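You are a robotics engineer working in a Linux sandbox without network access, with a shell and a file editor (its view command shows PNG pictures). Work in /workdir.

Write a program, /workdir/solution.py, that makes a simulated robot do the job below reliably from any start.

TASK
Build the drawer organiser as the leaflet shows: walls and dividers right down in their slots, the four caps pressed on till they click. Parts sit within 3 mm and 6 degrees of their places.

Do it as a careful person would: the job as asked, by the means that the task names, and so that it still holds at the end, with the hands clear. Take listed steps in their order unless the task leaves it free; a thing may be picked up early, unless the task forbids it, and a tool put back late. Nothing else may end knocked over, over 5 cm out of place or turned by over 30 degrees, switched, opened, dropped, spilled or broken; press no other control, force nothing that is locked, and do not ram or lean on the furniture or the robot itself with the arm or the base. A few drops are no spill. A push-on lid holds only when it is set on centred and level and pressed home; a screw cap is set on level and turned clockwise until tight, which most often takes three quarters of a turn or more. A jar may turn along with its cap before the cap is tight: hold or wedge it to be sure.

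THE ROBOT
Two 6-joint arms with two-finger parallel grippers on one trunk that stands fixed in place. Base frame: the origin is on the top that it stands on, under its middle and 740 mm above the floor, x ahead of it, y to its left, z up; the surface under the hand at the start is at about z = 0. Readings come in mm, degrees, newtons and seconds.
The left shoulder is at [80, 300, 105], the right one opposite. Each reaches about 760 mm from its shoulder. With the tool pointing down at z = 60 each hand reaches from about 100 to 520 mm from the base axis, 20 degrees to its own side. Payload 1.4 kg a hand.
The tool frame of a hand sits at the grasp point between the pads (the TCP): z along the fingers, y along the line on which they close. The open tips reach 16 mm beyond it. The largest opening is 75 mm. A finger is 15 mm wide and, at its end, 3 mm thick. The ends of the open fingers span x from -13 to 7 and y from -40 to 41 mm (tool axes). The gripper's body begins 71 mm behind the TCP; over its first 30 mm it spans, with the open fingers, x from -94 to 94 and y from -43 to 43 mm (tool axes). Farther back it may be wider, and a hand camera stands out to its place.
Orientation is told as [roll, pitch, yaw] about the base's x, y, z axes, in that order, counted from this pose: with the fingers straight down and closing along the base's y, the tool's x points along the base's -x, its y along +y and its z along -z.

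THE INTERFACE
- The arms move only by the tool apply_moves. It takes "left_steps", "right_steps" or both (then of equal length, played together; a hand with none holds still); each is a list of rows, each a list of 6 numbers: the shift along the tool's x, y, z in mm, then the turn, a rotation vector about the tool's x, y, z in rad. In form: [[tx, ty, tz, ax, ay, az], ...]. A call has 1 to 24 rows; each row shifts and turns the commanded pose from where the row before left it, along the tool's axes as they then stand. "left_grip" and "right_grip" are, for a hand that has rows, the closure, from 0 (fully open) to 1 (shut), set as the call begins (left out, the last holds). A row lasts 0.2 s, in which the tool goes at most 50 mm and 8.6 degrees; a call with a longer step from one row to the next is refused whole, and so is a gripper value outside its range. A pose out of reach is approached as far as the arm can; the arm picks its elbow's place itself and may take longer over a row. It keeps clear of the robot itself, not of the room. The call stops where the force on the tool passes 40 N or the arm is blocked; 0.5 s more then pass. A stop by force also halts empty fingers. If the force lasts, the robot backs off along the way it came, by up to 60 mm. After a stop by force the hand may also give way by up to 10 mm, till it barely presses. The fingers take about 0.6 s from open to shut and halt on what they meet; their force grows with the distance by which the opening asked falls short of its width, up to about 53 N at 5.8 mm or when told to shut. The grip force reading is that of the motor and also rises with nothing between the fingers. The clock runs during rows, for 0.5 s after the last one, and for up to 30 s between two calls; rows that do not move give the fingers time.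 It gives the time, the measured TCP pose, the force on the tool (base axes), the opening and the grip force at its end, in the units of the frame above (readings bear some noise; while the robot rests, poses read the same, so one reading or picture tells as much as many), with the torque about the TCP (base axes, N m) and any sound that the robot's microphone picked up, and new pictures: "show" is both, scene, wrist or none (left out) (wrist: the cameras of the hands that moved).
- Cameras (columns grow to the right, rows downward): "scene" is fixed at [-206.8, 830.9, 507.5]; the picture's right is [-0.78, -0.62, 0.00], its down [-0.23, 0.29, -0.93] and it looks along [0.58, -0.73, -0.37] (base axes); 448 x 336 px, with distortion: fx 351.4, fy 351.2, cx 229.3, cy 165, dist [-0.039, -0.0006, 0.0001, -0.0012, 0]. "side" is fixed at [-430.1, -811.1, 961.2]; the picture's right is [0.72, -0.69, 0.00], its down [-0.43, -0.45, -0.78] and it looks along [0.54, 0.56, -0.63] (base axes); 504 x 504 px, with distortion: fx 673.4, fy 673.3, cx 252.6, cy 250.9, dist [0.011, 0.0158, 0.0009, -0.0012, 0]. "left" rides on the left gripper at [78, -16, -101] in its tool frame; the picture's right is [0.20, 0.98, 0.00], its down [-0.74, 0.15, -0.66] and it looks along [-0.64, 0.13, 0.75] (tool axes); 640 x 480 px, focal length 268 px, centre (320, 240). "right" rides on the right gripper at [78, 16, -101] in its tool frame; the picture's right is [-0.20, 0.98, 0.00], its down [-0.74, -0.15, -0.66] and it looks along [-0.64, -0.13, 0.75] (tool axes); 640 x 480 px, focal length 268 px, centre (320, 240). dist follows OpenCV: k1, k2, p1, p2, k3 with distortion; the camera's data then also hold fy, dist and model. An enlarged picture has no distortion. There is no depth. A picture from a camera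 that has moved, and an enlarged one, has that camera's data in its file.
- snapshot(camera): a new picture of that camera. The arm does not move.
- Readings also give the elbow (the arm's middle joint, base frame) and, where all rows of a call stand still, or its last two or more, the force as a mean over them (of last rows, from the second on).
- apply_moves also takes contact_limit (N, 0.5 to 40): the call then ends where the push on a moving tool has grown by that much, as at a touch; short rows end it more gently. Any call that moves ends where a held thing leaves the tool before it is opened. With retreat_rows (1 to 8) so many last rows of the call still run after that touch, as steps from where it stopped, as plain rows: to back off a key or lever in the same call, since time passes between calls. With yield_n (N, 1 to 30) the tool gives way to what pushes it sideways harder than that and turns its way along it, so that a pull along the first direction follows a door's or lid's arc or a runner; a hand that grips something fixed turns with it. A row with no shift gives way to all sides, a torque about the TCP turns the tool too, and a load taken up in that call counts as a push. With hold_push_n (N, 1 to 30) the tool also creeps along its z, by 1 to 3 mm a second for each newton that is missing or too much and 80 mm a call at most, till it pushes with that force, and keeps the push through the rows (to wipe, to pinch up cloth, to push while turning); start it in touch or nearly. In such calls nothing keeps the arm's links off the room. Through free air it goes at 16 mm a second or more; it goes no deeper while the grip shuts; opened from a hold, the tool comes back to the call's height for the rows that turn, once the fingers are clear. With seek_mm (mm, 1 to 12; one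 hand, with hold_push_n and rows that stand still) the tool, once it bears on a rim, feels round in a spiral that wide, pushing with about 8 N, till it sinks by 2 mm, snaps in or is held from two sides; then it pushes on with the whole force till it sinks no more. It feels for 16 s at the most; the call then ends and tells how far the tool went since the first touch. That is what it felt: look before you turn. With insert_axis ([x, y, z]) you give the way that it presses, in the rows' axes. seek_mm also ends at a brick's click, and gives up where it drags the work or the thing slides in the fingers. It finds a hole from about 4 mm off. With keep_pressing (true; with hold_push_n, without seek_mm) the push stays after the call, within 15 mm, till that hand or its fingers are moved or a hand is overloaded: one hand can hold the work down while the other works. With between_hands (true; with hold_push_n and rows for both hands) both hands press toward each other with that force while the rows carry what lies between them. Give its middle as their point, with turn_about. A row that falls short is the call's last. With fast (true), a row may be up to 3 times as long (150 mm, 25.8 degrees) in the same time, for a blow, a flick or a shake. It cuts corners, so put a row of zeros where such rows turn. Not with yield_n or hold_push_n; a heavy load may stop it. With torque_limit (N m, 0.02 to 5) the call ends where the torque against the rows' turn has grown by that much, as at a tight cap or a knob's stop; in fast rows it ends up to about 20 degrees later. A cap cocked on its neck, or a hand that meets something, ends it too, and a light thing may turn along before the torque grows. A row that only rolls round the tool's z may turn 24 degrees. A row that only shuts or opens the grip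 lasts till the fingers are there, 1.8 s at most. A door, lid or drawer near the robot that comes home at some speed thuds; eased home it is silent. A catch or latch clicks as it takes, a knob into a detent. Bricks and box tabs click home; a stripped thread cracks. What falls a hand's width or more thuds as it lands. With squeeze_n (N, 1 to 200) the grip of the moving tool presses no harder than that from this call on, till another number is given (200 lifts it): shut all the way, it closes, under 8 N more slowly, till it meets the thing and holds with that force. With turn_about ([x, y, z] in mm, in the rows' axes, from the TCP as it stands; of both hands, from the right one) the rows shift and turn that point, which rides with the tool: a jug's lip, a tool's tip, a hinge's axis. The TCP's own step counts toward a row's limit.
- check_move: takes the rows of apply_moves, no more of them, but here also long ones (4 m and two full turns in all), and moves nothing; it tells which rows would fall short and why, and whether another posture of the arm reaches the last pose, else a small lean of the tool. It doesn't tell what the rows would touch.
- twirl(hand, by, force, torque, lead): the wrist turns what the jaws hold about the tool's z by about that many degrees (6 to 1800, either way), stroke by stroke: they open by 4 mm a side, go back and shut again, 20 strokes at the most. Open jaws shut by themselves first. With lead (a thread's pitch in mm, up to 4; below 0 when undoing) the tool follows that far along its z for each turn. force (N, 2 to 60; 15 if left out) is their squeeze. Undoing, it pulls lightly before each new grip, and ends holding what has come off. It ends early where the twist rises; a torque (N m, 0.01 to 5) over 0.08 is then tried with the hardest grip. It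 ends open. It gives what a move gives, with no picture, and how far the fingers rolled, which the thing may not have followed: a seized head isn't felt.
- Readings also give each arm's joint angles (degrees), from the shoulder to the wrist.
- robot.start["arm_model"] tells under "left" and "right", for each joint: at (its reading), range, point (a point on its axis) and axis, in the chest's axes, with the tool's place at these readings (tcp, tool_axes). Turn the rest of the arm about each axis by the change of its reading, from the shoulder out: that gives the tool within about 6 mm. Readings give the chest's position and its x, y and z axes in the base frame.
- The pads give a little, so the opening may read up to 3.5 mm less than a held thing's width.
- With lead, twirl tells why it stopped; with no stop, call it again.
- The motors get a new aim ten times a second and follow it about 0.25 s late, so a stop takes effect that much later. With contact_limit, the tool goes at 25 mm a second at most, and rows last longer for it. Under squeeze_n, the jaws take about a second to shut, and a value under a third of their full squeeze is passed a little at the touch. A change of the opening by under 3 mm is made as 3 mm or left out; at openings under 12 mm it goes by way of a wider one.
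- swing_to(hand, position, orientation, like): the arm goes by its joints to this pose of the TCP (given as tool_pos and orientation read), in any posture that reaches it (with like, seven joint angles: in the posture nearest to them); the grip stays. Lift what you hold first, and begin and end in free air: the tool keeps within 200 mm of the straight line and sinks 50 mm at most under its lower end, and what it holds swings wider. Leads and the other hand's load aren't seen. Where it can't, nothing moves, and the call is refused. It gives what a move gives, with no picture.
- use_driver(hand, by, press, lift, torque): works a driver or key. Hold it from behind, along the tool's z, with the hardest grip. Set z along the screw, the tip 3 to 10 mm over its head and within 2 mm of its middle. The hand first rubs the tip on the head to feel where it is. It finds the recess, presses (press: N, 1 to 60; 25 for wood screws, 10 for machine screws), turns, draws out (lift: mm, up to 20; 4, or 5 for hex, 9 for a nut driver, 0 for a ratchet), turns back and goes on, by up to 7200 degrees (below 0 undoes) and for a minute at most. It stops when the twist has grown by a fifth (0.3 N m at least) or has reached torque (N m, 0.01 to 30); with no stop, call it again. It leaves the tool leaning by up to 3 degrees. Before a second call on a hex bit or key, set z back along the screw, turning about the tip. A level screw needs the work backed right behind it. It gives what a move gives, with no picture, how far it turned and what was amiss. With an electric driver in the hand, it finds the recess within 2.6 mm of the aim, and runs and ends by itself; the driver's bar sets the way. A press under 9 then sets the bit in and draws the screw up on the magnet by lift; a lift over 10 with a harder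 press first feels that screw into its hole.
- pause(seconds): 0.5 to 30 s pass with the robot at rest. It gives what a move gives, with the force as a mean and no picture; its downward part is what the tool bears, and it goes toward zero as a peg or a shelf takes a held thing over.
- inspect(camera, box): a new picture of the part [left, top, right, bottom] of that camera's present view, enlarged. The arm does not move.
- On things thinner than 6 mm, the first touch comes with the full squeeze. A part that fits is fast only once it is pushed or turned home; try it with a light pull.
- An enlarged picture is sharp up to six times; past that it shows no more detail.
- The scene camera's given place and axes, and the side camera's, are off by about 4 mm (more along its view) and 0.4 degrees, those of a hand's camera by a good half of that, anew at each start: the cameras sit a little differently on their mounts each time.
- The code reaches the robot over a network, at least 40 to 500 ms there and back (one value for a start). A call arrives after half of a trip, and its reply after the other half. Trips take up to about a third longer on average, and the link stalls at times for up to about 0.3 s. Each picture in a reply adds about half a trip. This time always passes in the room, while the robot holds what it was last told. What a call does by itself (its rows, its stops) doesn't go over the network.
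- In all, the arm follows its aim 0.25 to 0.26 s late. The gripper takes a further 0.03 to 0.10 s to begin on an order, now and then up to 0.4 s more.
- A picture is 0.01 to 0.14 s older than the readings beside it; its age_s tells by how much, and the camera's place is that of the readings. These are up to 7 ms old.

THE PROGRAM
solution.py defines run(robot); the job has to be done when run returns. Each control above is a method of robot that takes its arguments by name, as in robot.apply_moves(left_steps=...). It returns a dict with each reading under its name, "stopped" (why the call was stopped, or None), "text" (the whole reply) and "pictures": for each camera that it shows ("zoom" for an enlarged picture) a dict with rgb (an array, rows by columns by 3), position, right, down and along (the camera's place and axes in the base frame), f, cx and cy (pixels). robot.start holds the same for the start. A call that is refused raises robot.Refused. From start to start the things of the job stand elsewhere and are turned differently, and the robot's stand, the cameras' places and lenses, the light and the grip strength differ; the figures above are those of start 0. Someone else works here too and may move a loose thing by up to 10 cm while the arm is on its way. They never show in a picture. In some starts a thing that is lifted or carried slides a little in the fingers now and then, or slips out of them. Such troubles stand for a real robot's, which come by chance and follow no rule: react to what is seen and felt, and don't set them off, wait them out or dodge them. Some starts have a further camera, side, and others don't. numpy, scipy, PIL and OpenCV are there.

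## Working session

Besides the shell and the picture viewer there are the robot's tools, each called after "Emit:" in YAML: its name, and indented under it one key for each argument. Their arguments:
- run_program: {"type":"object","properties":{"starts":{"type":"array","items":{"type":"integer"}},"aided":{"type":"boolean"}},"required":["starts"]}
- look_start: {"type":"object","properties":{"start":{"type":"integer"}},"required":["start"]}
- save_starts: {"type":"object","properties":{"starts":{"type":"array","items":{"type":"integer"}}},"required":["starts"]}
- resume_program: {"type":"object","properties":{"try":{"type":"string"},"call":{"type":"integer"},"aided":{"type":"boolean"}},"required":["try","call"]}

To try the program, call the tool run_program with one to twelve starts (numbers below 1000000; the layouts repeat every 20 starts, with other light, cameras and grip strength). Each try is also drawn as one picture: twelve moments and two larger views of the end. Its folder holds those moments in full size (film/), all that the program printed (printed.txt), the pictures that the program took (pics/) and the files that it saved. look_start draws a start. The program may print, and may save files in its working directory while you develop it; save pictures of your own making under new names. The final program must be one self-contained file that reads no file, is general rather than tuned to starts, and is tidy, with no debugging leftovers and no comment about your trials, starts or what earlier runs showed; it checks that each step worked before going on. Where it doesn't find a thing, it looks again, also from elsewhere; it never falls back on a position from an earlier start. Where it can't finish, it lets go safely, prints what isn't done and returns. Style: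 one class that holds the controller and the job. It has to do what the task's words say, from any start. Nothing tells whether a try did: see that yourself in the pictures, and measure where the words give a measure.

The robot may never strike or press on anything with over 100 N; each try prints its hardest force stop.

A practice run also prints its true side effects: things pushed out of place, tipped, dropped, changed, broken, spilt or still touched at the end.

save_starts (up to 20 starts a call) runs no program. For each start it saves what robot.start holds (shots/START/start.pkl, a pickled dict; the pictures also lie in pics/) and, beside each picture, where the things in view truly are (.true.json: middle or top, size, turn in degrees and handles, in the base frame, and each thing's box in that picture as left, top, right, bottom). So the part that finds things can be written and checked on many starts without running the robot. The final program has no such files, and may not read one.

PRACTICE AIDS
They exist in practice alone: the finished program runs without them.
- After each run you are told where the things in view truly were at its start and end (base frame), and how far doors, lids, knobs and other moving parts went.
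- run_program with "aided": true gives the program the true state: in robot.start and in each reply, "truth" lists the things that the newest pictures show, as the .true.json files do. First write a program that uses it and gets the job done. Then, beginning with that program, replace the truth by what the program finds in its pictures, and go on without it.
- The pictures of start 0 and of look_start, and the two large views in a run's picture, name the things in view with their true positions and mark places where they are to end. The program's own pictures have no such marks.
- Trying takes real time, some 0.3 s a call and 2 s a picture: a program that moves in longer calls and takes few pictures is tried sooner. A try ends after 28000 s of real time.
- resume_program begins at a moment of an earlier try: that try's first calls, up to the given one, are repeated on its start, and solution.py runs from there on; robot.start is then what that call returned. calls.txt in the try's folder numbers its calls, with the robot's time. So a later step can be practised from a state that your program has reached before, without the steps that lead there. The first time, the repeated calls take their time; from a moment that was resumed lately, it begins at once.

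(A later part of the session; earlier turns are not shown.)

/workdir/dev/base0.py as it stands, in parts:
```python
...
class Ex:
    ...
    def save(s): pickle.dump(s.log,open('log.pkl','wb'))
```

Emit:
run_program:
  starts: [280,281,282,283,284,285,286,287,288,289]
  aided: false

```text
start 280: the program ran to its end; ended at 1793 s after 1133 calls; force stops 0; side effects: none; picture: runs/048_start280/film.png
truly, at the start (base frame, mm): organiser bottom middle [310.0, -68.0, 6.0], turned -1.0 degrees; corner post middle [377.0, 328.0, 41.0], turned -166.0 degrees; corner post middle [435.0, 96.0, 32.0], turned 102.0 degrees; corner post middle [405.0, 224.0, 41.0], turned -90.0 degrees; corner post middle [375.0, 130.0, 41.0], turned -27.0 degrees; long organiser wall middle [248.0, 255.0, 37.0], turned -90.0 degrees; short organiser wall middle [353.0, -248.0, 37.0], turned -11.0 degrees; long organiser wall middle [294.0, 255.0, 37.0], turned -90.0 degrees; short organiser wall middle [344.0, -295.0, 37.0], turned -11.0 degrees; long divider middle [340.0, 255.0, 37.0], turned -90.0 degrees; cross divider middle [335.0, -342.0, 37.0], turned -11.0 degrees; cross divider middle [326.0, -389.0, 37.0], turned -11.0 degrees; cross divider middle [317.0, -436.0, 37.0], turned -11.0 degrees; post cap middle [438.0, 359.0, 18.0], turned 39.0 degrees; post cap middle [470.0, 286.0, 19.0], turned -90.0 degrees; post cap middle [470.0, 224.0, 19.0], turned -90.0 degrees
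truly, at the end (base frame, mm): organiser bottom middle [310.0, -68.0, 6.0], turned -1.0 degrees; corner post middle [185.0, -154.0, 35.0], turned -1.0 degrees; corner post middle [434.0, 18.0, 35.0], turned 179.0 degrees; corner post middle [188.0, 22.0, 35.0], turned -91.0 degrees; corner post middle [431.0, -158.0, 35.0], turned 89.0 degrees; long organiser wall middle [311.0, 20.0, 40.0], turned -1.0 degrees; short organiser wall middle [433.0, -70.0, 40.0], turned 89.0 degrees; long organiser wall middle [308.0, -156.0, 40.0], turned -1.0 degrees; short organiser wall middle [186.0, -66.0, 40.0], turned 89.0 degrees; long divider middle [309.0, -68.0, 40.0], turned -1.0 degrees; cross divider middle [355.0, -68.0, 40.0], turned 89.0 degrees; cross divider middle [293.0, -67.0, 40.0], turned 89.0 degrees; cross divider middle [239.0, -66.0, 40.0], turned 89.0 degrees; post cap middle [434.0, 18.0, 68.0], turned -1.0 degrees; post cap middle [185.0, -154.0, 68.0], turned -91.0 degrees; post cap middle [431.0, -158.0, 68.0], turned 179.0 degrees
The organiser is built.

start 281: the program ran to its end; ended at 1784 s after 1193 calls; force stops 0; side effects: none; picture: runs/048_start281/film.png
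truly, at the start (base frame, mm): organiser bottom middle [351.0, 23.0, 6.0], turned -177.0 degrees; corner post middle [405.0, 448.0, 41.0], turned -90.0 degrees; corner post middle [390.0, 201.0, 32.0], turned -43.0 degrees; corner post middle [405.0, 324.0, 41.0], turned -90.0 degrees; corner post middle [405.0, 262.0, 41.0], turned -90.0 degrees; long organiser wall middle [248.0, 355.0, 37.0], turned -90.0 degrees; short organiser wall middle [335.0, -160.0, 37.0], turned 0.0 degrees; long organiser wall middle [294.0, 355.0, 37.0], turned -90.0 degrees; short organiser wall middle [335.0, -208.0, 37.0], turned 0.0 degrees; long divider middle [340.0, 355.0, 37.0], turned -90.0 degrees; cross divider middle [335.0, -256.0, 37.0], turned 0.0 degrees; cross divider middle [334.0, -304.0, 37.0], turned 0.0 degrees; cross divider middle [334.0, -352.0, 37.0], turned 0.0 degrees; post cap middle [496.0, 455.0, 18.0], turned -170.0 degrees; post cap middle [431.0, 376.0, 18.0], turned 86.0 degrees; post cap middle [470.0, 324.0, 19.0], turned -90.0 degrees
truly, at the end (base frame, mm): organiser bottom middle [351.0, 23.0, 6.0], turned -177.0 degrees; corner post middle [223.0, 104.0, 35.0], turned -87.0 degrees; corner post middle [469.0, 118.0, 35.0], turned -177.0 degrees; corner post middle [479.0, -58.0, 35.0], turned 93.0 degrees; corner post middle [233.0, -72.0, 35.0], turned 3.0 degrees; long organiser wall middle [356.0, -65.0, 40.0], turned -177.0 degrees; short organiser wall middle [474.0, 31.0, 40.0], turned -87.0 degrees; long organiser wall middle [346.0, 111.0, 40.0], turned -177.0 degrees; short organiser wall middle [228.0, 17.0, 40.0], turned 93.0 degrees; long divider middle [351.0, 24.0, 40.0], turned -177.0 degrees; cross divider middle [421.0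, 28.0, 40.0], turned 93.0 degrees; cross divider middle [367.0, 25.0, 40.0], turned 93.0 degrees; cross divider middle [305.0, 21.0, 40.0], turned 93.0 degrees; post cap middle [479.0, -58.0, 68.0], turned -176.0 degrees; post cap middle [469.0, 118.0, 68.0], turned 93.0 degrees; post cap middle [233.0, -72.0, 68.0], turned -177.0 degrees
The organiser is built.

start 282: the program ran to its end; ended at 2010 s after 1253 calls; force stops 0; side effects: none; picture: runs/048_start282/film.png
truly, at the start (base frame, mm): organiser bottom middle [325.0, 47.0, 6.0], turned 91.0 degrees; corner post middle [405.0, 448.0, 41.0], turned -90.0 degrees; corner post middle [470.0, 234.0, 41.0], turned -148.0 degrees; corner post middle [369.0, 308.0, 38.0], turned -5.0 degrees; corner post middle [384.0, 166.0, 24.0], turned 30.0 degrees; long organiser wall middle [248.0, 355.0, 37.0], turned -90.0 degrees; short organiser wall middle [283.0, -167.0, 37.0], turned 4.0 degrees; long organiser wall middle [294.0, 355.0, 37.0], turned -90.0 degrees; short organiser wall middle [286.0, -214.0, 37.0], turned 4.0 degrees; long divider middle [338.0, 355.0, 37.0], turned -90.0 degrees; cross divider middle [289.0, -262.0, 37.0], turned 4.0 degrees; cross divider middle [293.0, -310.0, 37.0], turned 4.0 degrees; cross divider middle [296.0, -358.0, 37.0], turned 4.0 degrees; post cap middle [470.0, 448.0, 19.0], turned -90.0 degrees; post cap middle [446.0, 361.0, 17.0], turned 33.0 degrees; post cap middle [494.0, 306.0, 17.0], turned 55.0 degrees
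truly, at the end (base frame, mm): organiser bottom middle [325.0, 47.0, 6.0], turned 91.0 degrees; corner post middle [240.0, -77.0, 35.0], turned 1.0 degrees; corner post middle [411.0, 172.0, 35.0], turned -179.0 degrees; corner post middle [235.0, 169.0, 35.0], turned -89.0 degrees; corner post middle [416.0, -74.0, 35.0], turned 91.0 degrees; long organiser wall middle [413.0, 49.0, 40.0], turned 91.0 degrees; short organiser wall middle [327.0, -76.0, 40.0], turned 1.0 degrees; long organiser wall middle [237.0, 45.0, 40.0], turned 91.0 degrees; short organiser wall middle [323.0, 171.0, 40.0], turned 1.0 degrees; long divider middle [325.0, 47.0, 40.0], turned 91.0 degrees; cross divider middle [326.0, -23.0, 40.0], turned 1.0 degrees; cross divider middle [326.0, 31.0, 40.0], turned 1.0 degrees; cross divider middle [324.0, 93.0, 40.0], turned 1.0 degrees; post cap middle [240.0, -77.0, 68.0], turned 91.0 degrees; post cap middle [411.0, 172.0, 68.0], turned 91.0 degrees; post cap middle [235.0, 169.0, 68.0], turned -180.0 degrees
The organiser is built.

start 283: the program ran to its end; ended at 1598 s after 981 calls; force stops 0; side effects: none; picture: runs/048_start283/film.png
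truly, at the start (base frame, mm): organiser bottom middle [360.0, -50.0, 6.0], turned -90.0 degrees; corner post middle [398.0, 350.0, 41.0], turned -93.0 degrees; corner post middle [524.0, 85.0, 32.0], turned -73.0 degrees; corner post middle [392.0, 226.0, 41.0], turned -93.0 degrees; corner post middle [389.0, 164.0, 41.0], turned -93.0 degrees; long organiser wall middle [237.0, 265.0, 37.0], turned -93.0 degrees; short organiser wall middle [322.0, -244.0, 37.0], turned -7.0 degrees; long organiser wall middle [283.0, 263.0, 37.0], turned -93.0 degrees; short organiser wall middle [316.0, -292.0, 37.0], turned -7.0 degrees; long divider middle [329.0, 260.0, 37.0], turned -93.0 degrees; cross divider middle [310.0, -339.0, 37.0], turned -7.0 degrees; cross divider middle [304.0, -387.0, 37.0], turned -7.0 degrees; cross divider middle [298.0, -435.0, 37.0], turned -7.0 degrees; post cap middle [463.0, 347.0, 19.0], turned -93.0 degrees; post cap middle [434.0, 277.0, 18.0], turned -80.0 degrees; post cap middle [481.0, 227.0, 17.0], turned 2.0 degrees
truly, at the end (base frame, mm): organiser bottom middle [360.0, -50.0, 6.0], turned -90.0 degrees; corner post middle [448.0, -173.0, 35.0], turned 90.0 degrees; corner post middle [448.0, 73.0, 35.0], turned 180.0 degrees; corner post middle [272.0, -173.0, 35.0], turned 0.0 degrees; corner post middle [272.0, 73.0, 35.0], turned -91.0 degrees; long organiser wall middle [448.0, -51.0, 40.0], turned -90.0 degrees; short organiser wall middle [361.0, 73.0, 40.0], turned 0.0 degrees; long organiser wall middle [272.0, -51.0, 40.0], turned -90.0 degrees; short organiser wall middle [360.0, -174.0, 40.0], turned 0.0 degrees; long divider middle [361.0, -51.0, 40.0], turned -90.0 degrees; cross divider middle [361.0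, 19.0, 40.0], turned 0.0 degrees; cross divider middle [361.0, -35.0, 40.0], turned 0.0 degrees; cross divider middle [361.0, -97.0, 40.0], turned 0.0 degrees; post cap middle [448.0, 73.0, 68.0], turned -90.0 degrees; post cap middle [272.0, -173.0, 68.0], turned 180.0 degrees; post cap middle [272.0, 73.0, 68.0], turned -2.0 degrees
The organiser is built.

start 284: the program ran to its end; ended at 1839 s after 1094 calls; force stops 0; side effects: none; picture: runs/048_start284/film.png
truly, at the start (base frame, mm): organiser bottom middle [371.0, -158.0, 6.0], turned -1.0 degrees; corner post middle [355.0, 248.0, 41.0], turned -90.0 degrees; corner post middle [355.0, 186.0, 41.0], turned -90.0 degrees; corner post middle [393.0, 7.0, 18.0], turned 29.0 degrees; corner post middle [319.0, 56.0, 37.0], turned 90.0 degrees; long organiser wall middle [198.0, 155.0, 37.0], turned -90.0 degrees; short organiser wall middle [239.0, -365.0, 37.0], turned 5.0 degrees; long organiser wall middle [244.0, 155.0, 37.0], turned -90.0 degrees; short organiser wall middle [243.0, -412.0, 37.0], turned 5.0 degrees; long divider middle [288.0, 155.0, 37.0], turned -90.0 degrees; cross divider middle [247.0, -460.0, 37.0], turned 5.0 degrees; cross divider middle [250.0, -508.0, 37.0], turned 5.0 degrees; cross divider middle [254.0, -556.0, 37.0], turned 5.0 degrees; post cap middle [451.0, 240.0, 18.0], turned 85.0 degrees; post cap middle [420.0, 186.0, 19.0], turned -90.0 degrees; post cap middle [383.0, 136.0, 18.0], turned 122.0 degrees
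truly, at the end (base frame, mm): organiser bottom middle [371.0, -158.0, 6.0], turned -1.0 degrees; corner post middle [492.0, -249.0, 35.0], turned 89.0 degrees; corner post middle [496.0, -72.0, 35.0], turned 179.0 degrees; corner post middle [250.0, -67.0, 35.0], turned -91.0 degrees; corner post middle [245.0, -243.0, 35.0], turned -1.0 degrees; long organiser wall middle [373.0, -69.0, 40.0], turned 179.0 degrees; short organiser wall middle [494.0, -161.0, 40.0], turned -91.0 degrees; long organiser wall middle [368.0, -246.0, 40.0], turned 179.0 degrees; short organiser wall middle [248.0, -155.0, 40.0], turned 89.0 degrees; long divider middle [370.0, -158.0, 40.0], turned 179.0 degrees; cross divider middle [440.0, -159.0, 40.0], turned -91.0 degrees; cross divider middle [386.0, -158.0, 40.0], turned 89.0 degrees; cross divider middle [324.0, -157.0, 40.0], turned 89.0 degrees; post cap middle [245.0, -243.0, 68.0], turned -2.0 degrees; post cap middle [250.0, -67.0, 68.0], turned 179.0 degrees; post cap middle [496.0, -72.0, 68.0], turned 89.0 degrees
The organiser is built.

start 285: the program ran to its end; ended at 2280 s after 1242 calls; force stops 0; side effects: none; picture: runs/048_start285/film.png
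truly, at the start (base frame, mm): organiser bottom middle [393.0, 20.0, 6.0], turned -176.0 degrees; corner post middle [405.0, 448.0, 41.0], turned -90.0 degrees; corner post middle [405.0, 386.0, 41.0], turned -90.0 degrees; corner post middle [443.0, 232.0, 41.0], turned 159.0 degrees; corner post middle [438.0, 280.0, 41.0], turned -21.0 degrees; long organiser wall middle [248.0, 355.0, 37.0], turned -90.0 degrees; short organiser wall middle [341.0, -155.0, 37.0], turned 4.0 degrees; long organiser wall middle [294.0, 355.0, 37.0], turned -90.0 degrees; short organiser wall middle [344.0, -203.0, 37.0], turned 4.0 degrees; long divider middle [340.0, 355.0, 37.0], turned -90.0 degrees; cross divider middle [347.0, -251.0, 37.0], turned 4.0 degrees; cross divider middle [351.0, -298.0, 37.0], turned 4.0 degrees; cross divider middle [354.0, -346.0, 37.0], turned 4.0 degrees; post cap middle [470.0, 448.0, 19.0], turned -90.0 degrees; post cap middle [501.0, 386.0, 18.0], turned 59.0 degrees; post cap middle [527.0, 277.0, 15.0], turned 97.0 degrees
truly, at the end (base frame, mm): organiser bottom middle [393.0, 20.0, 6.0], turned -176.0 degrees; corner post middle [264.0, 98.0, 35.0], turned -86.0 degrees; corner post middle [277.0, -78.0, 35.0], turned 4.0 degrees; corner post middle [523.0, -59.0, 35.0], turned 94.0 degrees; corner post middle [509.0, 117.0, 35.0], turned -175.0 degrees; long organiser wall middle [400.0, -69.0, 40.0], turned -176.0 degrees; short organiser wall middle [516.0, 29.0, 40.0], turned -86.0 degrees; long organiser wall middle [386.0, 107.0, 40.0], turned -176.0 degrees; short organiser wall middle [270.0, 10.0, 40.0], turned 94.0 degrees; long divider middle [394.0, 19.0, 40.0], turned -176.0 degrees; cross divider middle [463.0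, 24.0, 40.0], turned 94.0 degrees; cross divider middle [409.0, 20.0, 40.0], turned 95.0 degrees; cross divider middle [348.0, 15.0, 40.0], turned 95.0 degrees; post cap middle [509.0, 117.0, 68.0], turned -85.0 degrees; post cap middle [277.0, -78.0, 68.0], turned 5.0 degrees; post cap middle [264.0, 98.0, 68.0], turned 4.0 degrees
The organiser is built.

start 286: the program ran to its end; ended at 1985 s after 1222 calls; force stops 0; side effects: none; picture: runs/048_start286/film.png
truly, at the start (base frame, mm): organiser bottom middle [355.0, -167.0, 6.0], turned 3.0 degrees; corner post middle [405.0, 248.0, 41.0], turned -90.0 degrees; corner post middle [405.0, 186.0, 41.0], turned -90.0 degrees; corner post middle [365.0, 93.0, 21.0], turned 18.0 degrees; corner post middle [455.0, -7.0, 12.0], turned 60.0 degrees; long organiser wall middle [248.0, 155.0, 37.0], turned -90.0 degrees; short organiser wall middle [282.0, -345.0, 37.0], turned 10.0 degrees; long organiser wall middle [294.0, 155.0, 37.0], turned -90.0 degrees; short organiser wall middle [290.0, -392.0, 37.0], turned 10.0 degrees; long divider middle [340.0, 155.0, 37.0], turned -90.0 degrees; cross divider middle [298.0, -440.0, 37.0], turned 10.0 degrees; cross divider middle [307.0, -487.0, 37.0], turned 10.0 degrees; cross divider middle [315.0, -534.0, 37.0], turned 10.0 degrees; post cap middle [470.0, 248.0, 19.0], turned -90.0 degrees; post cap middle [433.0, 146.0, 17.0], turned -8.0 degrees; post cap middle [470.0, 124.0, 19.0], turned -90.0 degrees
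truly, at the end (base frame, mm): organiser bottom middle [356.0, -167.0, 6.0], turned 3.0 degrees; corner post middle [483.0, -249.0, 35.0], turned 93.0 degrees; corner post middle [474.0, -73.0, 35.0], turned -177.0 degrees; corner post middle [228.0, -85.0, 35.0], turned -87.0 degrees; corner post middle [237.0, -261.0, 35.0], turned 3.0 degrees; long organiser wall middle [351.0, -79.0, 40.0], turned -177.0 degrees; short organiser wall middle [479.0, -160.0, 40.0], turned 93.0 degrees; long organiser wall middle [359.0, -255.0, 40.0], turned -177.0 degrees; short organiser wall middle [232.0, -173.0, 40.0], turned 93.0 degrees; long divider middle [355.0, -166.0, 40.0], turned -177.0 degrees; cross divider middle [425.0, -163.0, 40.0], turned 93.0 degrees; cross divider middle [371.0, -166.0, 40.0], turned 93.0 degrees; cross divider middle [309.0, -169.0, 40.0], turned 93.0 degrees; post cap middle [483.0, -249.0, 68.0], turned -177.0 degrees; post cap middle [474.0, -73.0, 68.0], turned 3.0 degrees; post cap middle [237.0, -261.0, 68.0], turned 93.0 degrees
The organiser is built.

start 287: the program ran to its end; ended at 2108 s after 1110 calls; force stops 0; side effects: none; picture: runs/048_start287/film.png
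truly, at the start (base frame, mm): organiser bottom middle [440.0, 56.0, 6.0], turned 89.0 degrees; corner post middle [405.0, 448.0, 41.0], turned -90.0 degrees; corner post middle [405.0, 386.0, 41.0], turned -90.0 degrees; corner post middle [405.0, 324.0, 41.0], turned -90.0 degrees; corner post middle [405.0, 262.0, 41.0], turned -90.0 degrees; long organiser wall middle [248.0, 355.0, 37.0], turned -90.0 degrees; short organiser wall middle [333.0, -158.0, 37.0], turned 12.0 degrees; long organiser wall middle [294.0, 355.0, 37.0], turned -90.0 degrees; short organiser wall middle [343.0, -205.0, 37.0], turned 12.0 degrees; long divider middle [340.0, 355.0, 37.0], turned -90.0 degrees; cross divider middle [352.0, -252.0, 37.0], turned 12.0 degrees; cross divider middle [362.0, -299.0, 37.0], turned 12.0 degrees; cross divider middle [372.0, -346.0, 37.0], turned 12.0 degrees; post cap middle [451.0, 465.0, 18.0], turned 60.0 degrees; post cap middle [500.0, 370.0, 18.0], turned -62.0 degrees; post cap middle [470.0, 324.0, 19.0], turned -90.0 degrees
truly, at the end (base frame, mm): organiser bottom middle [440.0, 56.0, 6.0], turned 89.0 degrees; corner post middle [354.0, 181.0, 35.0], turned -91.0 degrees; corner post middle [530.0, 177.0, 35.0], turned 179.0 degrees; corner post middle [526.0, -69.0, 35.0], turned 89.0 degrees; corner post middle [350.0, -65.0, 35.0], turned -1.0 degrees; long organiser wall middle [528.0, 54.0, 40.0], turned 89.0 degrees; short organiser wall middle [437.0, -67.0, 40.0], turned -1.0 degrees; long organiser wall middle [352.0, 58.0, 40.0], turned 89.0 degrees; short organiser wall middle [442.0, 179.0, 40.0], turned 179.0 degrees; long divider middle [440.0, 56.0, 40.0], turned 89.0 degrees; cross divider middle [438.0,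 -14.0, 40.0], turned -1.0 degrees; cross divider middle [439.0, 40.0, 40.0], turned -1.0 degrees; cross divider middle [441.0, 102.0, 40.0], turned -1.0 degrees; post cap middle [354.0, 181.0, 68.0], turned 178.0 degrees; post cap middle [530.0, 177.0, 68.0], turned -92.0 degrees; post cap middle [350.0, -65.0, 68.0], turned 179.0 degrees
The organiser is built.

start 288: the program ran to its end; ended at 1856 s after 1247 calls; force stops 0; side effects: none; picture: runs/048_start288/film.png
truly, at the start (base frame, mm): organiser bottom middle [374.0, -148.0, 6.0], turned -172.0 degrees; corner post middle [405.0, 298.0, 41.0], turned -90.0 degrees; corner post middle [535.0, 49.0, 32.0], turned 177.0 degrees; corner post middle [372.0, 183.0, 41.0], turned 11.0 degrees; corner post middle [377.0, 127.0, 41.0], turned 93.0 degrees; long organiser wall middle [248.0, 205.0, 37.0], turned -90.0 degrees; short organiser wall middle [294.0, -315.0, 37.0], turned -4.0 degrees; long organiser wall middle [294.0, 205.0, 37.0], turned -90.0 degrees; short organiser wall middle [291.0, -363.0, 37.0], turned -4.0 degrees; long divider middle [340.0, 205.0, 37.0], turned -90.0 degrees; cross divider middle [288.0, -410.0, 37.0], turned -4.0 degrees; cross divider middle [285.0, -458.0, 37.0], turned -4.0 degrees; cross divider middle [282.0, -506.0, 37.0], turned -4.0 degrees; post cap middle [502.0, 299.0, 18.0], turned 73.0 degrees; post cap middle [431.0, 241.0, 17.0], turned 69.0 degrees; post cap middle [470.0, 174.0, 19.0], turned -90.0 degrees
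truly, at the end (base frame, mm): organiser bottom middle [374.0, -148.0, 6.0], turned -172.0 degrees; corner post middle [239.0, -79.0, 35.0], turned -82.0 degrees; corner post middle [509.0, -217.0, 35.0], turned 99.0 degrees; corner post middle [265.0, -253.0, 35.0], turned 8.0 degrees; corner post middle [483.0, -43.0, 35.0], turned -172.0 degrees; long organiser wall middle [361.0, -61.0, 40.0], turned -172.0 degrees; short organiser wall middle [252.0, -166.0, 40.0], turned 99.0 degrees; long organiser wall middle [387.0, -235.0, 40.0], turned -171.0 degrees; short organiser wall middle [496.0, -130.0, 40.0], turned -82.0 degrees; long divider middle [374.0, -148.0, 40.0], turned -172.0 degrees; cross divider middle [443.0, -137.0, 40.0], turned 99.0 degrees; cross divider middle [390.0, -146.0, 40.0], turned 99.0 degrees; cross divider middle [329.0, -155.0, 40.0], turned 98.0 degrees; post cap middle [239.0, -79.0, 68.0], turned 9.0 degrees; post cap middle [265.0, -253.0, 68.0], turned 8.0 degrees; post cap middle [483.0, -43.0, 68.0], turned -172.0 degrees
The organiser is built.

start 289: the program ran to its end; ended at 1547 s after 935 calls; force stops 0; side effects: none; picture: runs/048_start289/film.png
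truly, at the start (base frame, mm): organiser bottom middle [325.0, -61.0, 6.0], turned -92.0 degrees; corner post middle [372.0, 363.0, 41.0], turned 8.0 degrees; corner post middle [405.0, 286.0, 41.0], turned -90.0 degrees; corner post middle [405.0, 224.0, 41.0], turned -90.0 degrees; corner post middle [462.0, 67.0, 12.0], turned 39.0 degrees; long organiser wall middle [248.0, 255.0, 37.0], turned -90.0 degrees; short organiser wall middle [338.0, -267.0, 37.0], turned -6.0 degrees; long organiser wall middle [294.0, 255.0, 37.0], turned -90.0 degrees; short organiser wall middle [332.0, -315.0, 37.0], turned -6.0 degrees; long divider middle [340.0, 255.0, 37.0], turned -90.0 degrees; cross divider middle [327.0, -363.0, 37.0], turned -6.0 degrees; cross divider middle [322.0, -411.0, 37.0], turned -6.0 degrees; cross divider middle [317.0, -458.0, 37.0], turned -6.0 degrees; post cap middle [470.0, 348.0, 19.0], turned -90.0 degrees; post cap middle [470.0, 286.0, 19.0], turned -90.0 degrees; post cap middle [470.0, 224.0, 19.0], turned -90.0 degrees
truly, at the end (base frame, mm): organiser bottom middle [325.0, -61.0, 6.0], turned -92.0 degrees; corner post middle [232.0, -181.0, 35.0], turned -2.0 degrees; corner post middle [408.0, -187.0, 35.0], turned 88.0 degrees; corner post middle [417.0, 59.0, 35.0], turned 178.0 degrees; corner post middle [241.0, 65.0, 35.0], turned -92.0 degrees; long organiser wall middle [413.0, -64.0, 40.0], turned -92.0 degrees; short organiser wall middle [321.0, -184.0, 40.0], turned -2.0 degrees; long organiser wall middle [237.0, -58.0, 40.0], turned -92.0 degrees; short organiser wall middle [330.0, 62.0, 40.0], turned -2.0 degrees; long divider middle [325.0, -61.0, 40.0], turned -92.0 degrees; cross divider middle [326.0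, -46.0, 40.0], turned -2.0 degrees; cross divider middle [328.0, 8.0, 40.0], turned -2.0 degrees; cross divider middle [323.0, -107.0, 40.0], turned -2.0 degrees; post cap middle [408.0, -187.0, 68.0], turned 178.0 degrees; post cap middle [232.0, -181.0, 68.0], turned 178.0 degrees; post cap middle [241.0, 65.0, 68.0], turned 178.0 degrees
The organiser is built.
```

```bash
cd /workdir/runs; ls 048_start280 048_start280/film; python3 -c "
from PIL import Image
import glob
for f in sorted(glob.glob('048_start280/film/*'))+['048_start280/film.png']:
    print(f, Image.open(f).size)
"; for s in 280 281 282 283 284 285 286 287 288 289; do echo $s $(cat 048_start$s/printed.txt | head -5); done
```

```text
048_start280:
calls.txt
film
film.png
pics
printed.txt
solution.py

048_start280/film:
00_0s.png
01_64s.png
02_110s.png
03_189s.png
04_297s.png
05_420s.png
06_652s.png
07_849s.png
08_1047s.png
09_1294s.png
10_1510s.png
11_1793s.png
048_start280/film/00_0s.png (640, 400)
048_start280/film/01_64s.png (640, 400)
048_start280/film/02_110s.png (640, 400)
048_start280/film/03_189s.png (640, 400)
048_start280/film/04_297s.png (640, 400)
048_start280/film/05_420s.png (640, 400)
048_start280/film/06_652s.png (640, 400)
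048_start280/film/07_849s.png (640, 400)
048_start280/film/08_1047s.png (640, 400)
048_start280/film/09_1294s.png (640, 400)
048_start280/film/10_1510s.png (640, 400)
048_start280/film/11_1793s.png (640, 400)
048_start280/film.png (1280, 1000)
280 The organiser is built.
281 The organiser is built.
282 The organiser is built.
283 The organiser is built.
284 The organiser is built.
285 The organiser is built.
286 The organiser is built.
287 The organiser is built.
288 The organiser is built.
289 The organiser is built.
```

View /workdir/runs/048_start280/film.png

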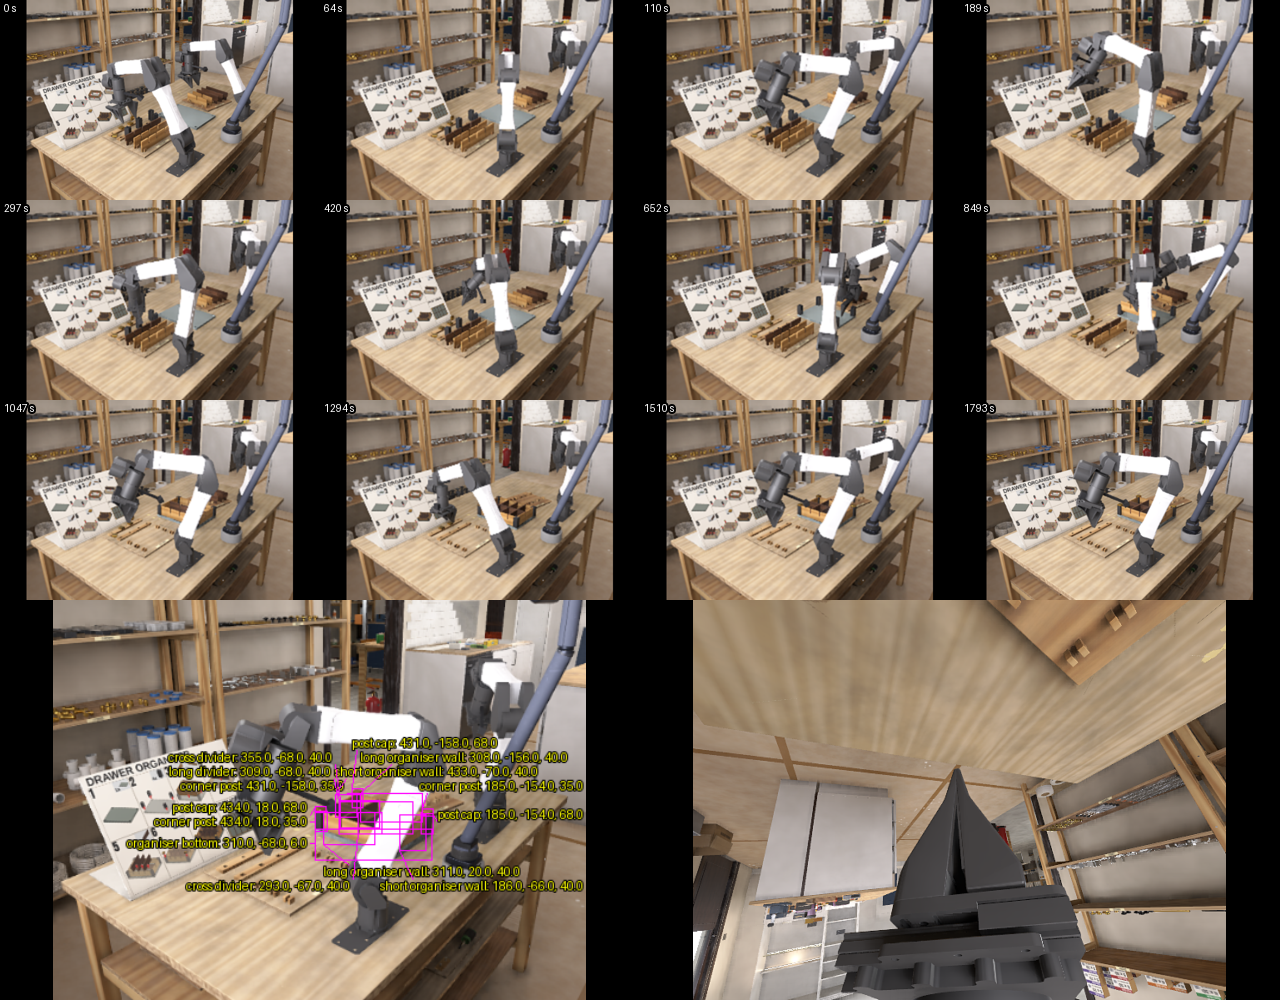

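```bash
cd /workdir/runs; ls 048_start280/pics | tail -12; tail -12 048_start280/calls.txt | cut -c1-220; grep -ci "click" 048_start28*/calls.txt
```

```text
965_zoom.json
965_zoom.png
969_zoom.json
969_zoom.png
981_zoom.json
981_zoom.png
984_zoom.json
984_zoom.png
987_zoom.json
987_zoom.png
990_zoom.json
990_zoom.png
1122 1771.7 s inspect
1123 1771.8 s check_move
1124 1777.2 s apply_moves
1125 1778.4 s apply_moves
1126 1778.7 s check_move
1127 1784.1 s apply_moves
1128 1785.5 s apply_moves
1129 1785.5 s snapshot
1130 1785.7 s inspect
1131 1786.1 s check_move
1132 1791.5 s apply_moves
1133 1792.9 s apply_moves
048_start280/calls.txt:0
048_start281/calls.txt:0
048_start282/calls.txt:0
048_start283/calls.txt:0
048_start284/calls.txt:0
048_start285/calls.txt:0
048_start286/calls.txt:0
048_start287/calls.txt:0
048_start288/calls.txt:0
048_start289/calls.txt:0
```

```bash
cd /workdir/runs; cat > /workdir/dev/endviews.py <<'EOF'
import sys, glob, os, re
from PIL import Image, ImageDraw
run = sys.argv[1]
dirs = sorted(glob.glob(f'/workdir/runs/{run}_start*'))
W, H = 400, 300
per = int(sys.argv[2]) if len(sys.argv) > 2 else 2
cols = 4
n = len(dirs) * per
rows = (n + cols - 1) // cols
out = Image.new('RGB', (cols * W, rows * H))
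k = 0
for d in dirs:
    fs = sorted(glob.glob(d + '/pics/*.png'), key=lambda f: int(os.path.basename(f).split('_')[0]))
    fs = [f for f in fs if 'zoom' in f][-per:]
    for f in fs:
        im = Image.open(f).convert('RGB'); im.thumbnail((W, H))
        ImageDraw.Draw(im).text((4, 4), d.split('start')[-1] + ' ' + os.path.basename(f), fill=(255, 255, 0))
        out.paste(im, ((k % cols) * W, (k // cols) * H)); k += 1
out.save(f'/workdir/dev/end_{run}.png')
print(out.size)
EOF
python3 /workdir/dev/endviews.py 048 2; ls 048_start280/pics | sort -n | tail -12
```

```text
(1600, 1500)
1176_right.json
1176_right.png
1177_zoom.json
1177_zoom.png
1184_left.json
1184_left.png
1185_zoom.json
1185_zoom.png
1192_right.json
1192_right.png
1193_zoom.json
1193_zoom.png
```

View /workdir/dev/end_048.png

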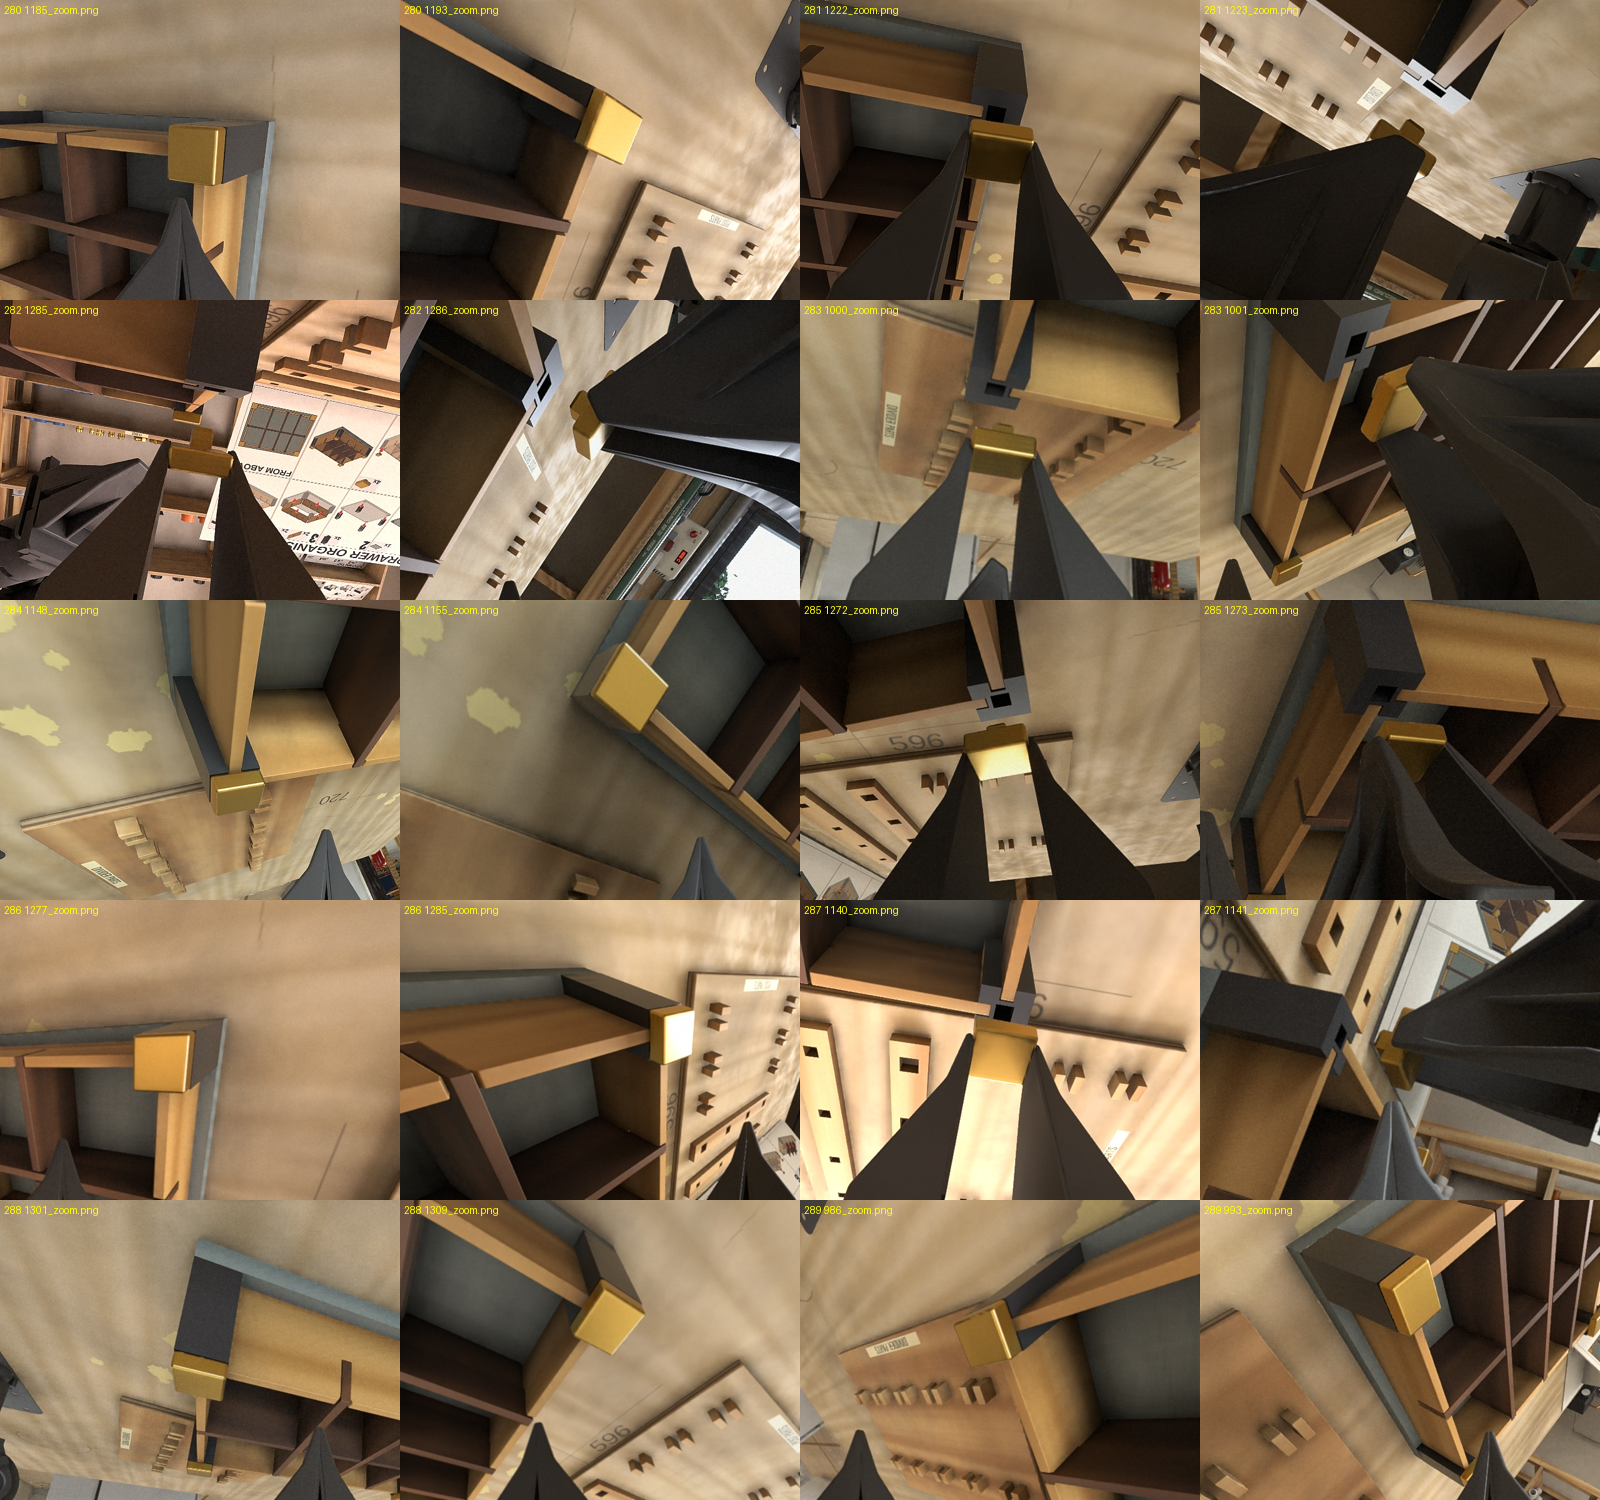

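```bash
cd /workdir/runs; for s in 281 282 283 285 287; do echo $s; ls 048_start$s/pics | grep png | sort -n | tail -6 | tr '\n' ' '; echo; tail -22 048_start$s/calls.txt | awk '{printf "%s:%s ", $1, $4}'; echo; done; grep -n "def \(verify\|review\|final\|check\|audit\|press\|run\|build\|click\)" /workdir/solution.py; sed -n '/    def build/,$p' /workdir/solution.py | head -120
```

```text
281
1221_left.png 1222_zoom.png 1223_zoom.png 1239_left.png 1247_left.png 1253_right.png 
1172:check_move 1173:apply_moves 1174:apply_moves 1175:check_move 1176:apply_moves 1177:snapshot 1178:apply_moves 1179:apply_moves 1180:apply_moves 1181:apply_moves 1182:apply_moves 1183:check_move 1184:apply_moves 1185:snapshot 1186:check_move 1187:apply_moves 1188:apply_moves 1189:check_move 1190:apply_moves 1191:snapshot 1192:check_move 1193:apply_moves 
282
1284_left.png 1285_zoom.png 1286_zoom.png 1301_left.png 1310_left.png 1315_right.png 
1232:apply_moves 1233:check_move 1234:apply_moves 1235:apply_moves 1236:check_move 1237:apply_moves 1238:snapshot 1239:apply_moves 1240:apply_moves 1241:apply_moves 1242:apply_moves 1243:apply_moves 1244:check_move 1245:apply_moves 1246:snapshot 1247:check_move 1248:apply_moves 1249:check_move 1250:apply_moves 1251:snapshot 1252:check_move 1253:apply_moves 
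283
999_left.png 1000_zoom.png 1001_zoom.png 1019_right.png 1033_left.png 1039_right.png 
960:snapshot 961:apply_moves 962:apply_moves 963:apply_moves 964:apply_moves 965:apply_moves 966:apply_moves 967:check_move 968:apply_moves 969:apply_moves 970:check_move 971:apply_moves 972:apply_moves 973:snapshot 974:check_move 975:apply_moves 976:apply_moves 977:check_move 978:apply_moves 979:snapshot 980:check_move 981:apply_moves 
285
1271_right.png 1272_zoom.png 1273_zoom.png 1291_left.png 1301_left.png 1307_right.png 
1221:apply_moves 1222:check_move 1223:apply_moves 1224:snapshot 1225:apply_moves 1226:apply_moves 1227:apply_moves 1228:apply_moves 1229:apply_moves 1230:apply_moves 1231:apply_moves 1232:check_move 1233:apply_moves 1234:snapshot 1235:check_move 1236:apply_moves 1237:apply_moves 1238:check_move 1239:apply_moves 1240:snapshot 1241:check_move 1242:apply_moves 
287
1139_left.png 1140_zoom.png 1141_zoom.png 1155_left.png 1165_left.png 1172_right.png 
1089:check_move 1090:apply_moves 1091:snapshot 1092:apply_moves 1093:apply_moves 1094:apply_moves 1095:apply_moves 1096:apply_moves 1097:apply_moves 1098:apply_moves 1099:check_move 1100:apply_moves 1101:snapshot 1102:check_move 1103:apply_moves 1104:check_move 1105:apply_moves 1106:apply_moves 1107:snapshot 1108:check_move 1109:apply_moves 1110:apply_moves 
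1371:    def press(self, hand, stages, point, **options):
1661:    def check_hold(self, hand, witnessed):
1689:    def check_seat(self, part, views):
2153:    def press_cap(self, cap):
2376:    def review(self):
2400:    def build(self):
2426:    def run(self):
2437:def run(robot):
    def build(self):
        self.get_bearings()
        self.survey()
        self.draw_bottom()
        self.choose_direction()
        idle = 0
        while idle < PATIENCE:
            kinds, placed = self.next_step(), sum(part.state == "placed" for part in self.parts)
            if kinds:
                self.advance(kinds)
            elif self.review():
                return
            idle = 0 if sum(part.state == "placed" for part in self.parts) > placed else idle + 1
            empty = not any(self.holding(hand) for hand in SIDE)
            if empty and self.next_step() and (self.shaken or self.next_step() != kinds):
                self.review()
        raise RuntimeError("no progress after many tries")

    def stand_back(self):
        """Lays down whatever is still held and takes both hands clear."""
        for hand in SIDE:
            if self.holding(hand):
                self.lay_down(hand)
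        for hand in SIDE:
            self.rest(hand)

    def run(self):
        for stage in (self.build, self.stand_back):
            try:
                stage()
            except Exception as trouble:
                print("Stopped:", trouble)
        undone = [kind for kind, _ in self.open_places(PLACES)]
        undone += ["click of a cap" for cap in self.all_of("cap", "placed") if not cap.clicked]
        print("Not done: " + ", ".join(undone) if undone else "The organiser is built.")


def run(robot):
    Builder(robot).run()
```

```bash
cd /workdir/runs; sed -n 2376,2399p /workdir/solution.py; sed -n 2153,2200p /workdir/solution.py; cat > /workdir/dev/endviews2.py <<'EOF'
import sys, glob, os, re
from PIL import Image, ImageDraw
run = sys.argv[1]
dirs = sorted(glob.glob(f'/workdir/runs/{run}_start*'))
W, H = 480, 360
per = 2
cols = 4
n = len(dirs) * per
rows = (n + cols - 1) // cols
out = Image.new('RGB', (cols * W, rows * H))
k = 0
for d in dirs:
    fs = sorted(glob.glob(d + '/pics/*.png'), key=lambda f: int(os.path.basename(f).split('_')[0]))
    pick = [[f for f in fs if h in os.path.basename(f)][-1] for h in ('left', 'right')]
    for f in pick:
        im = Image.open(f).convert('RGB'); im.thumbnail((W, H))
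        ImageDraw.Draw(im).text((4, 4), d.split('start')[-1] + ' ' + os.path.basename(f), fill=(255, 255, 0))
        out.paste(im, ((k % cols) * W, (k // cols) * H)); k += 1
out.save(f'/workdir/dev/end_{run}.png')
print(out.size)
EOF
python3 /workdir/dev/endviews2.py 048
```

```text
    def review(self):
        """Checks that every placed part sits right down. One that doesn't is pressed, and at last
        counts as loose again. Returns whether all was well."""
        views, well, self.shaken = self.view_assembly(), True, False
        if not views:
            raise RuntimeError("the bottom was lost from sight")
        fits = [(part, self.check_seat(part, views)) for part in self.parts if part.state == "placed"]
        for part, fit in fits:
            if fit.quality < .4 or fit.heights.max() > 2:
                fit = self.check_seat(part, self.view_assembly(part) or views)
            gone, high = fit.quality < .25 and fit.count > 20, fit.heights.max() > 2.2
            if gone or high and part.pushes > 2:
                self.note_placed(part, None)
                part.pose, part.sure, part.failures, part.pushes, part.clicked = fit.pose, False, 1, 0, False
            elif part.kind == "cap" and not part.clicked and part.pushes < 5:
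                self.press_cap(part)
            elif high:
                foot, top = FEET[part.kind][fit.heights.argmax()], part.shape.solids[0, 1, 2]
                self.push_home(part, np.array([.7 * foot[0], 0, top + fit.heights.max()]), (8, 15))
            else:
                continue
            well = False
        return well

    def press_cap(self, cap):
        self.push_home(cap, np.r_[2 * DITHER[cap.pushes], 10], (18, 27, 36, 44))

    def free_ways(self, shape, T, room, longest):
        """Random ways along which a thing can slide without meeting anything."""
        draw, spheres = self.random.uniform, dots(shape)
        ways = (turn("z", draw(0, 360, 900)) @ shift(15 * (longest / 15) ** draw(0, 1, 900)))[:, :3, 3]
        least = min(clearance(room, shift(z=3) @ T[None], spheres, False)[0] - 1, 2)
        for share in np.linspace(1, 0, int(longest / 12), endpoint=False):
            poses = pose(position=share * ways + [0, 0, 3]) @ T
            ways = ways[clearance(room, poses, spheres, False, 3) > least]
        return ways[:70]

    def slide(self, shape, T, way, room):
        """Pushes a thing along from behind; returns the way that it seems to have gone, or None if
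        no hand could get at it."""
        middle, ahead = middle_of(shape, T), way / norm(way)
        middle[2] = min(middle[2], carry(T, shape.points)[:, 2].min() + 8)
        behind = middle - np.outer(np.arange(220), ahead)
        gaps = gaps_at(make_room([(shape, T)]), behind)
        touch, start = (behind[np.flatnonzero(gaps < gap).max(initial=0)] for gap in (3, 13))
        reach = self.hover_over(start - [0, 0, 3], touch - start + way, room)
        if reach is None:
            return None
        hand, goal, point = reach[0], shift(z=3) @ reach[1], reach[2][None]
        length, asked, gone = norm(touch - start + way), 0, 0
        if self.line(hand, goal, pace=5):
            self.settle(hand, goal, point, 2, 1)
            # The harder the thing resists, the farther the fingers trail their command.
            while gone < length - 3 and asked - gone < 14 + shape.radius / 7:
                asked += min(18, length - gone)
                if not self.line(hand, shift(*asked * ahead) @ goal, pace=4):
                    break
                gone = self.miss(hand, goal, point)[0] @ ahead
        self.line(hand, shift(*-6 * ahead + [0, 0, STAND_OFF]) @ self.tool(hand), pace=6)
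        return ahead * max(norm(way) - length + gone, 0)

    def grip_costs(self, part, poses, room):
        """What each grasp costs each hand with the part in each of these poses."""
        grasps = GRASPS[part.kind]
        return grasps.cost + np.array([self.effort(hand, part.kind, poses, grasps.poses, room, STAND_OFF)
                                       for hand in SIDE])

    def nudge(self, part):
        """Pushes a part that no hand can use as it lies towards a spot where one can grip it."""
        room = self.room(part)
        ways = self.free_ways(part.shape, part.pose, room, 280)
        poses = pose(position=ways) @ part.pose
(1920, 1800)
```

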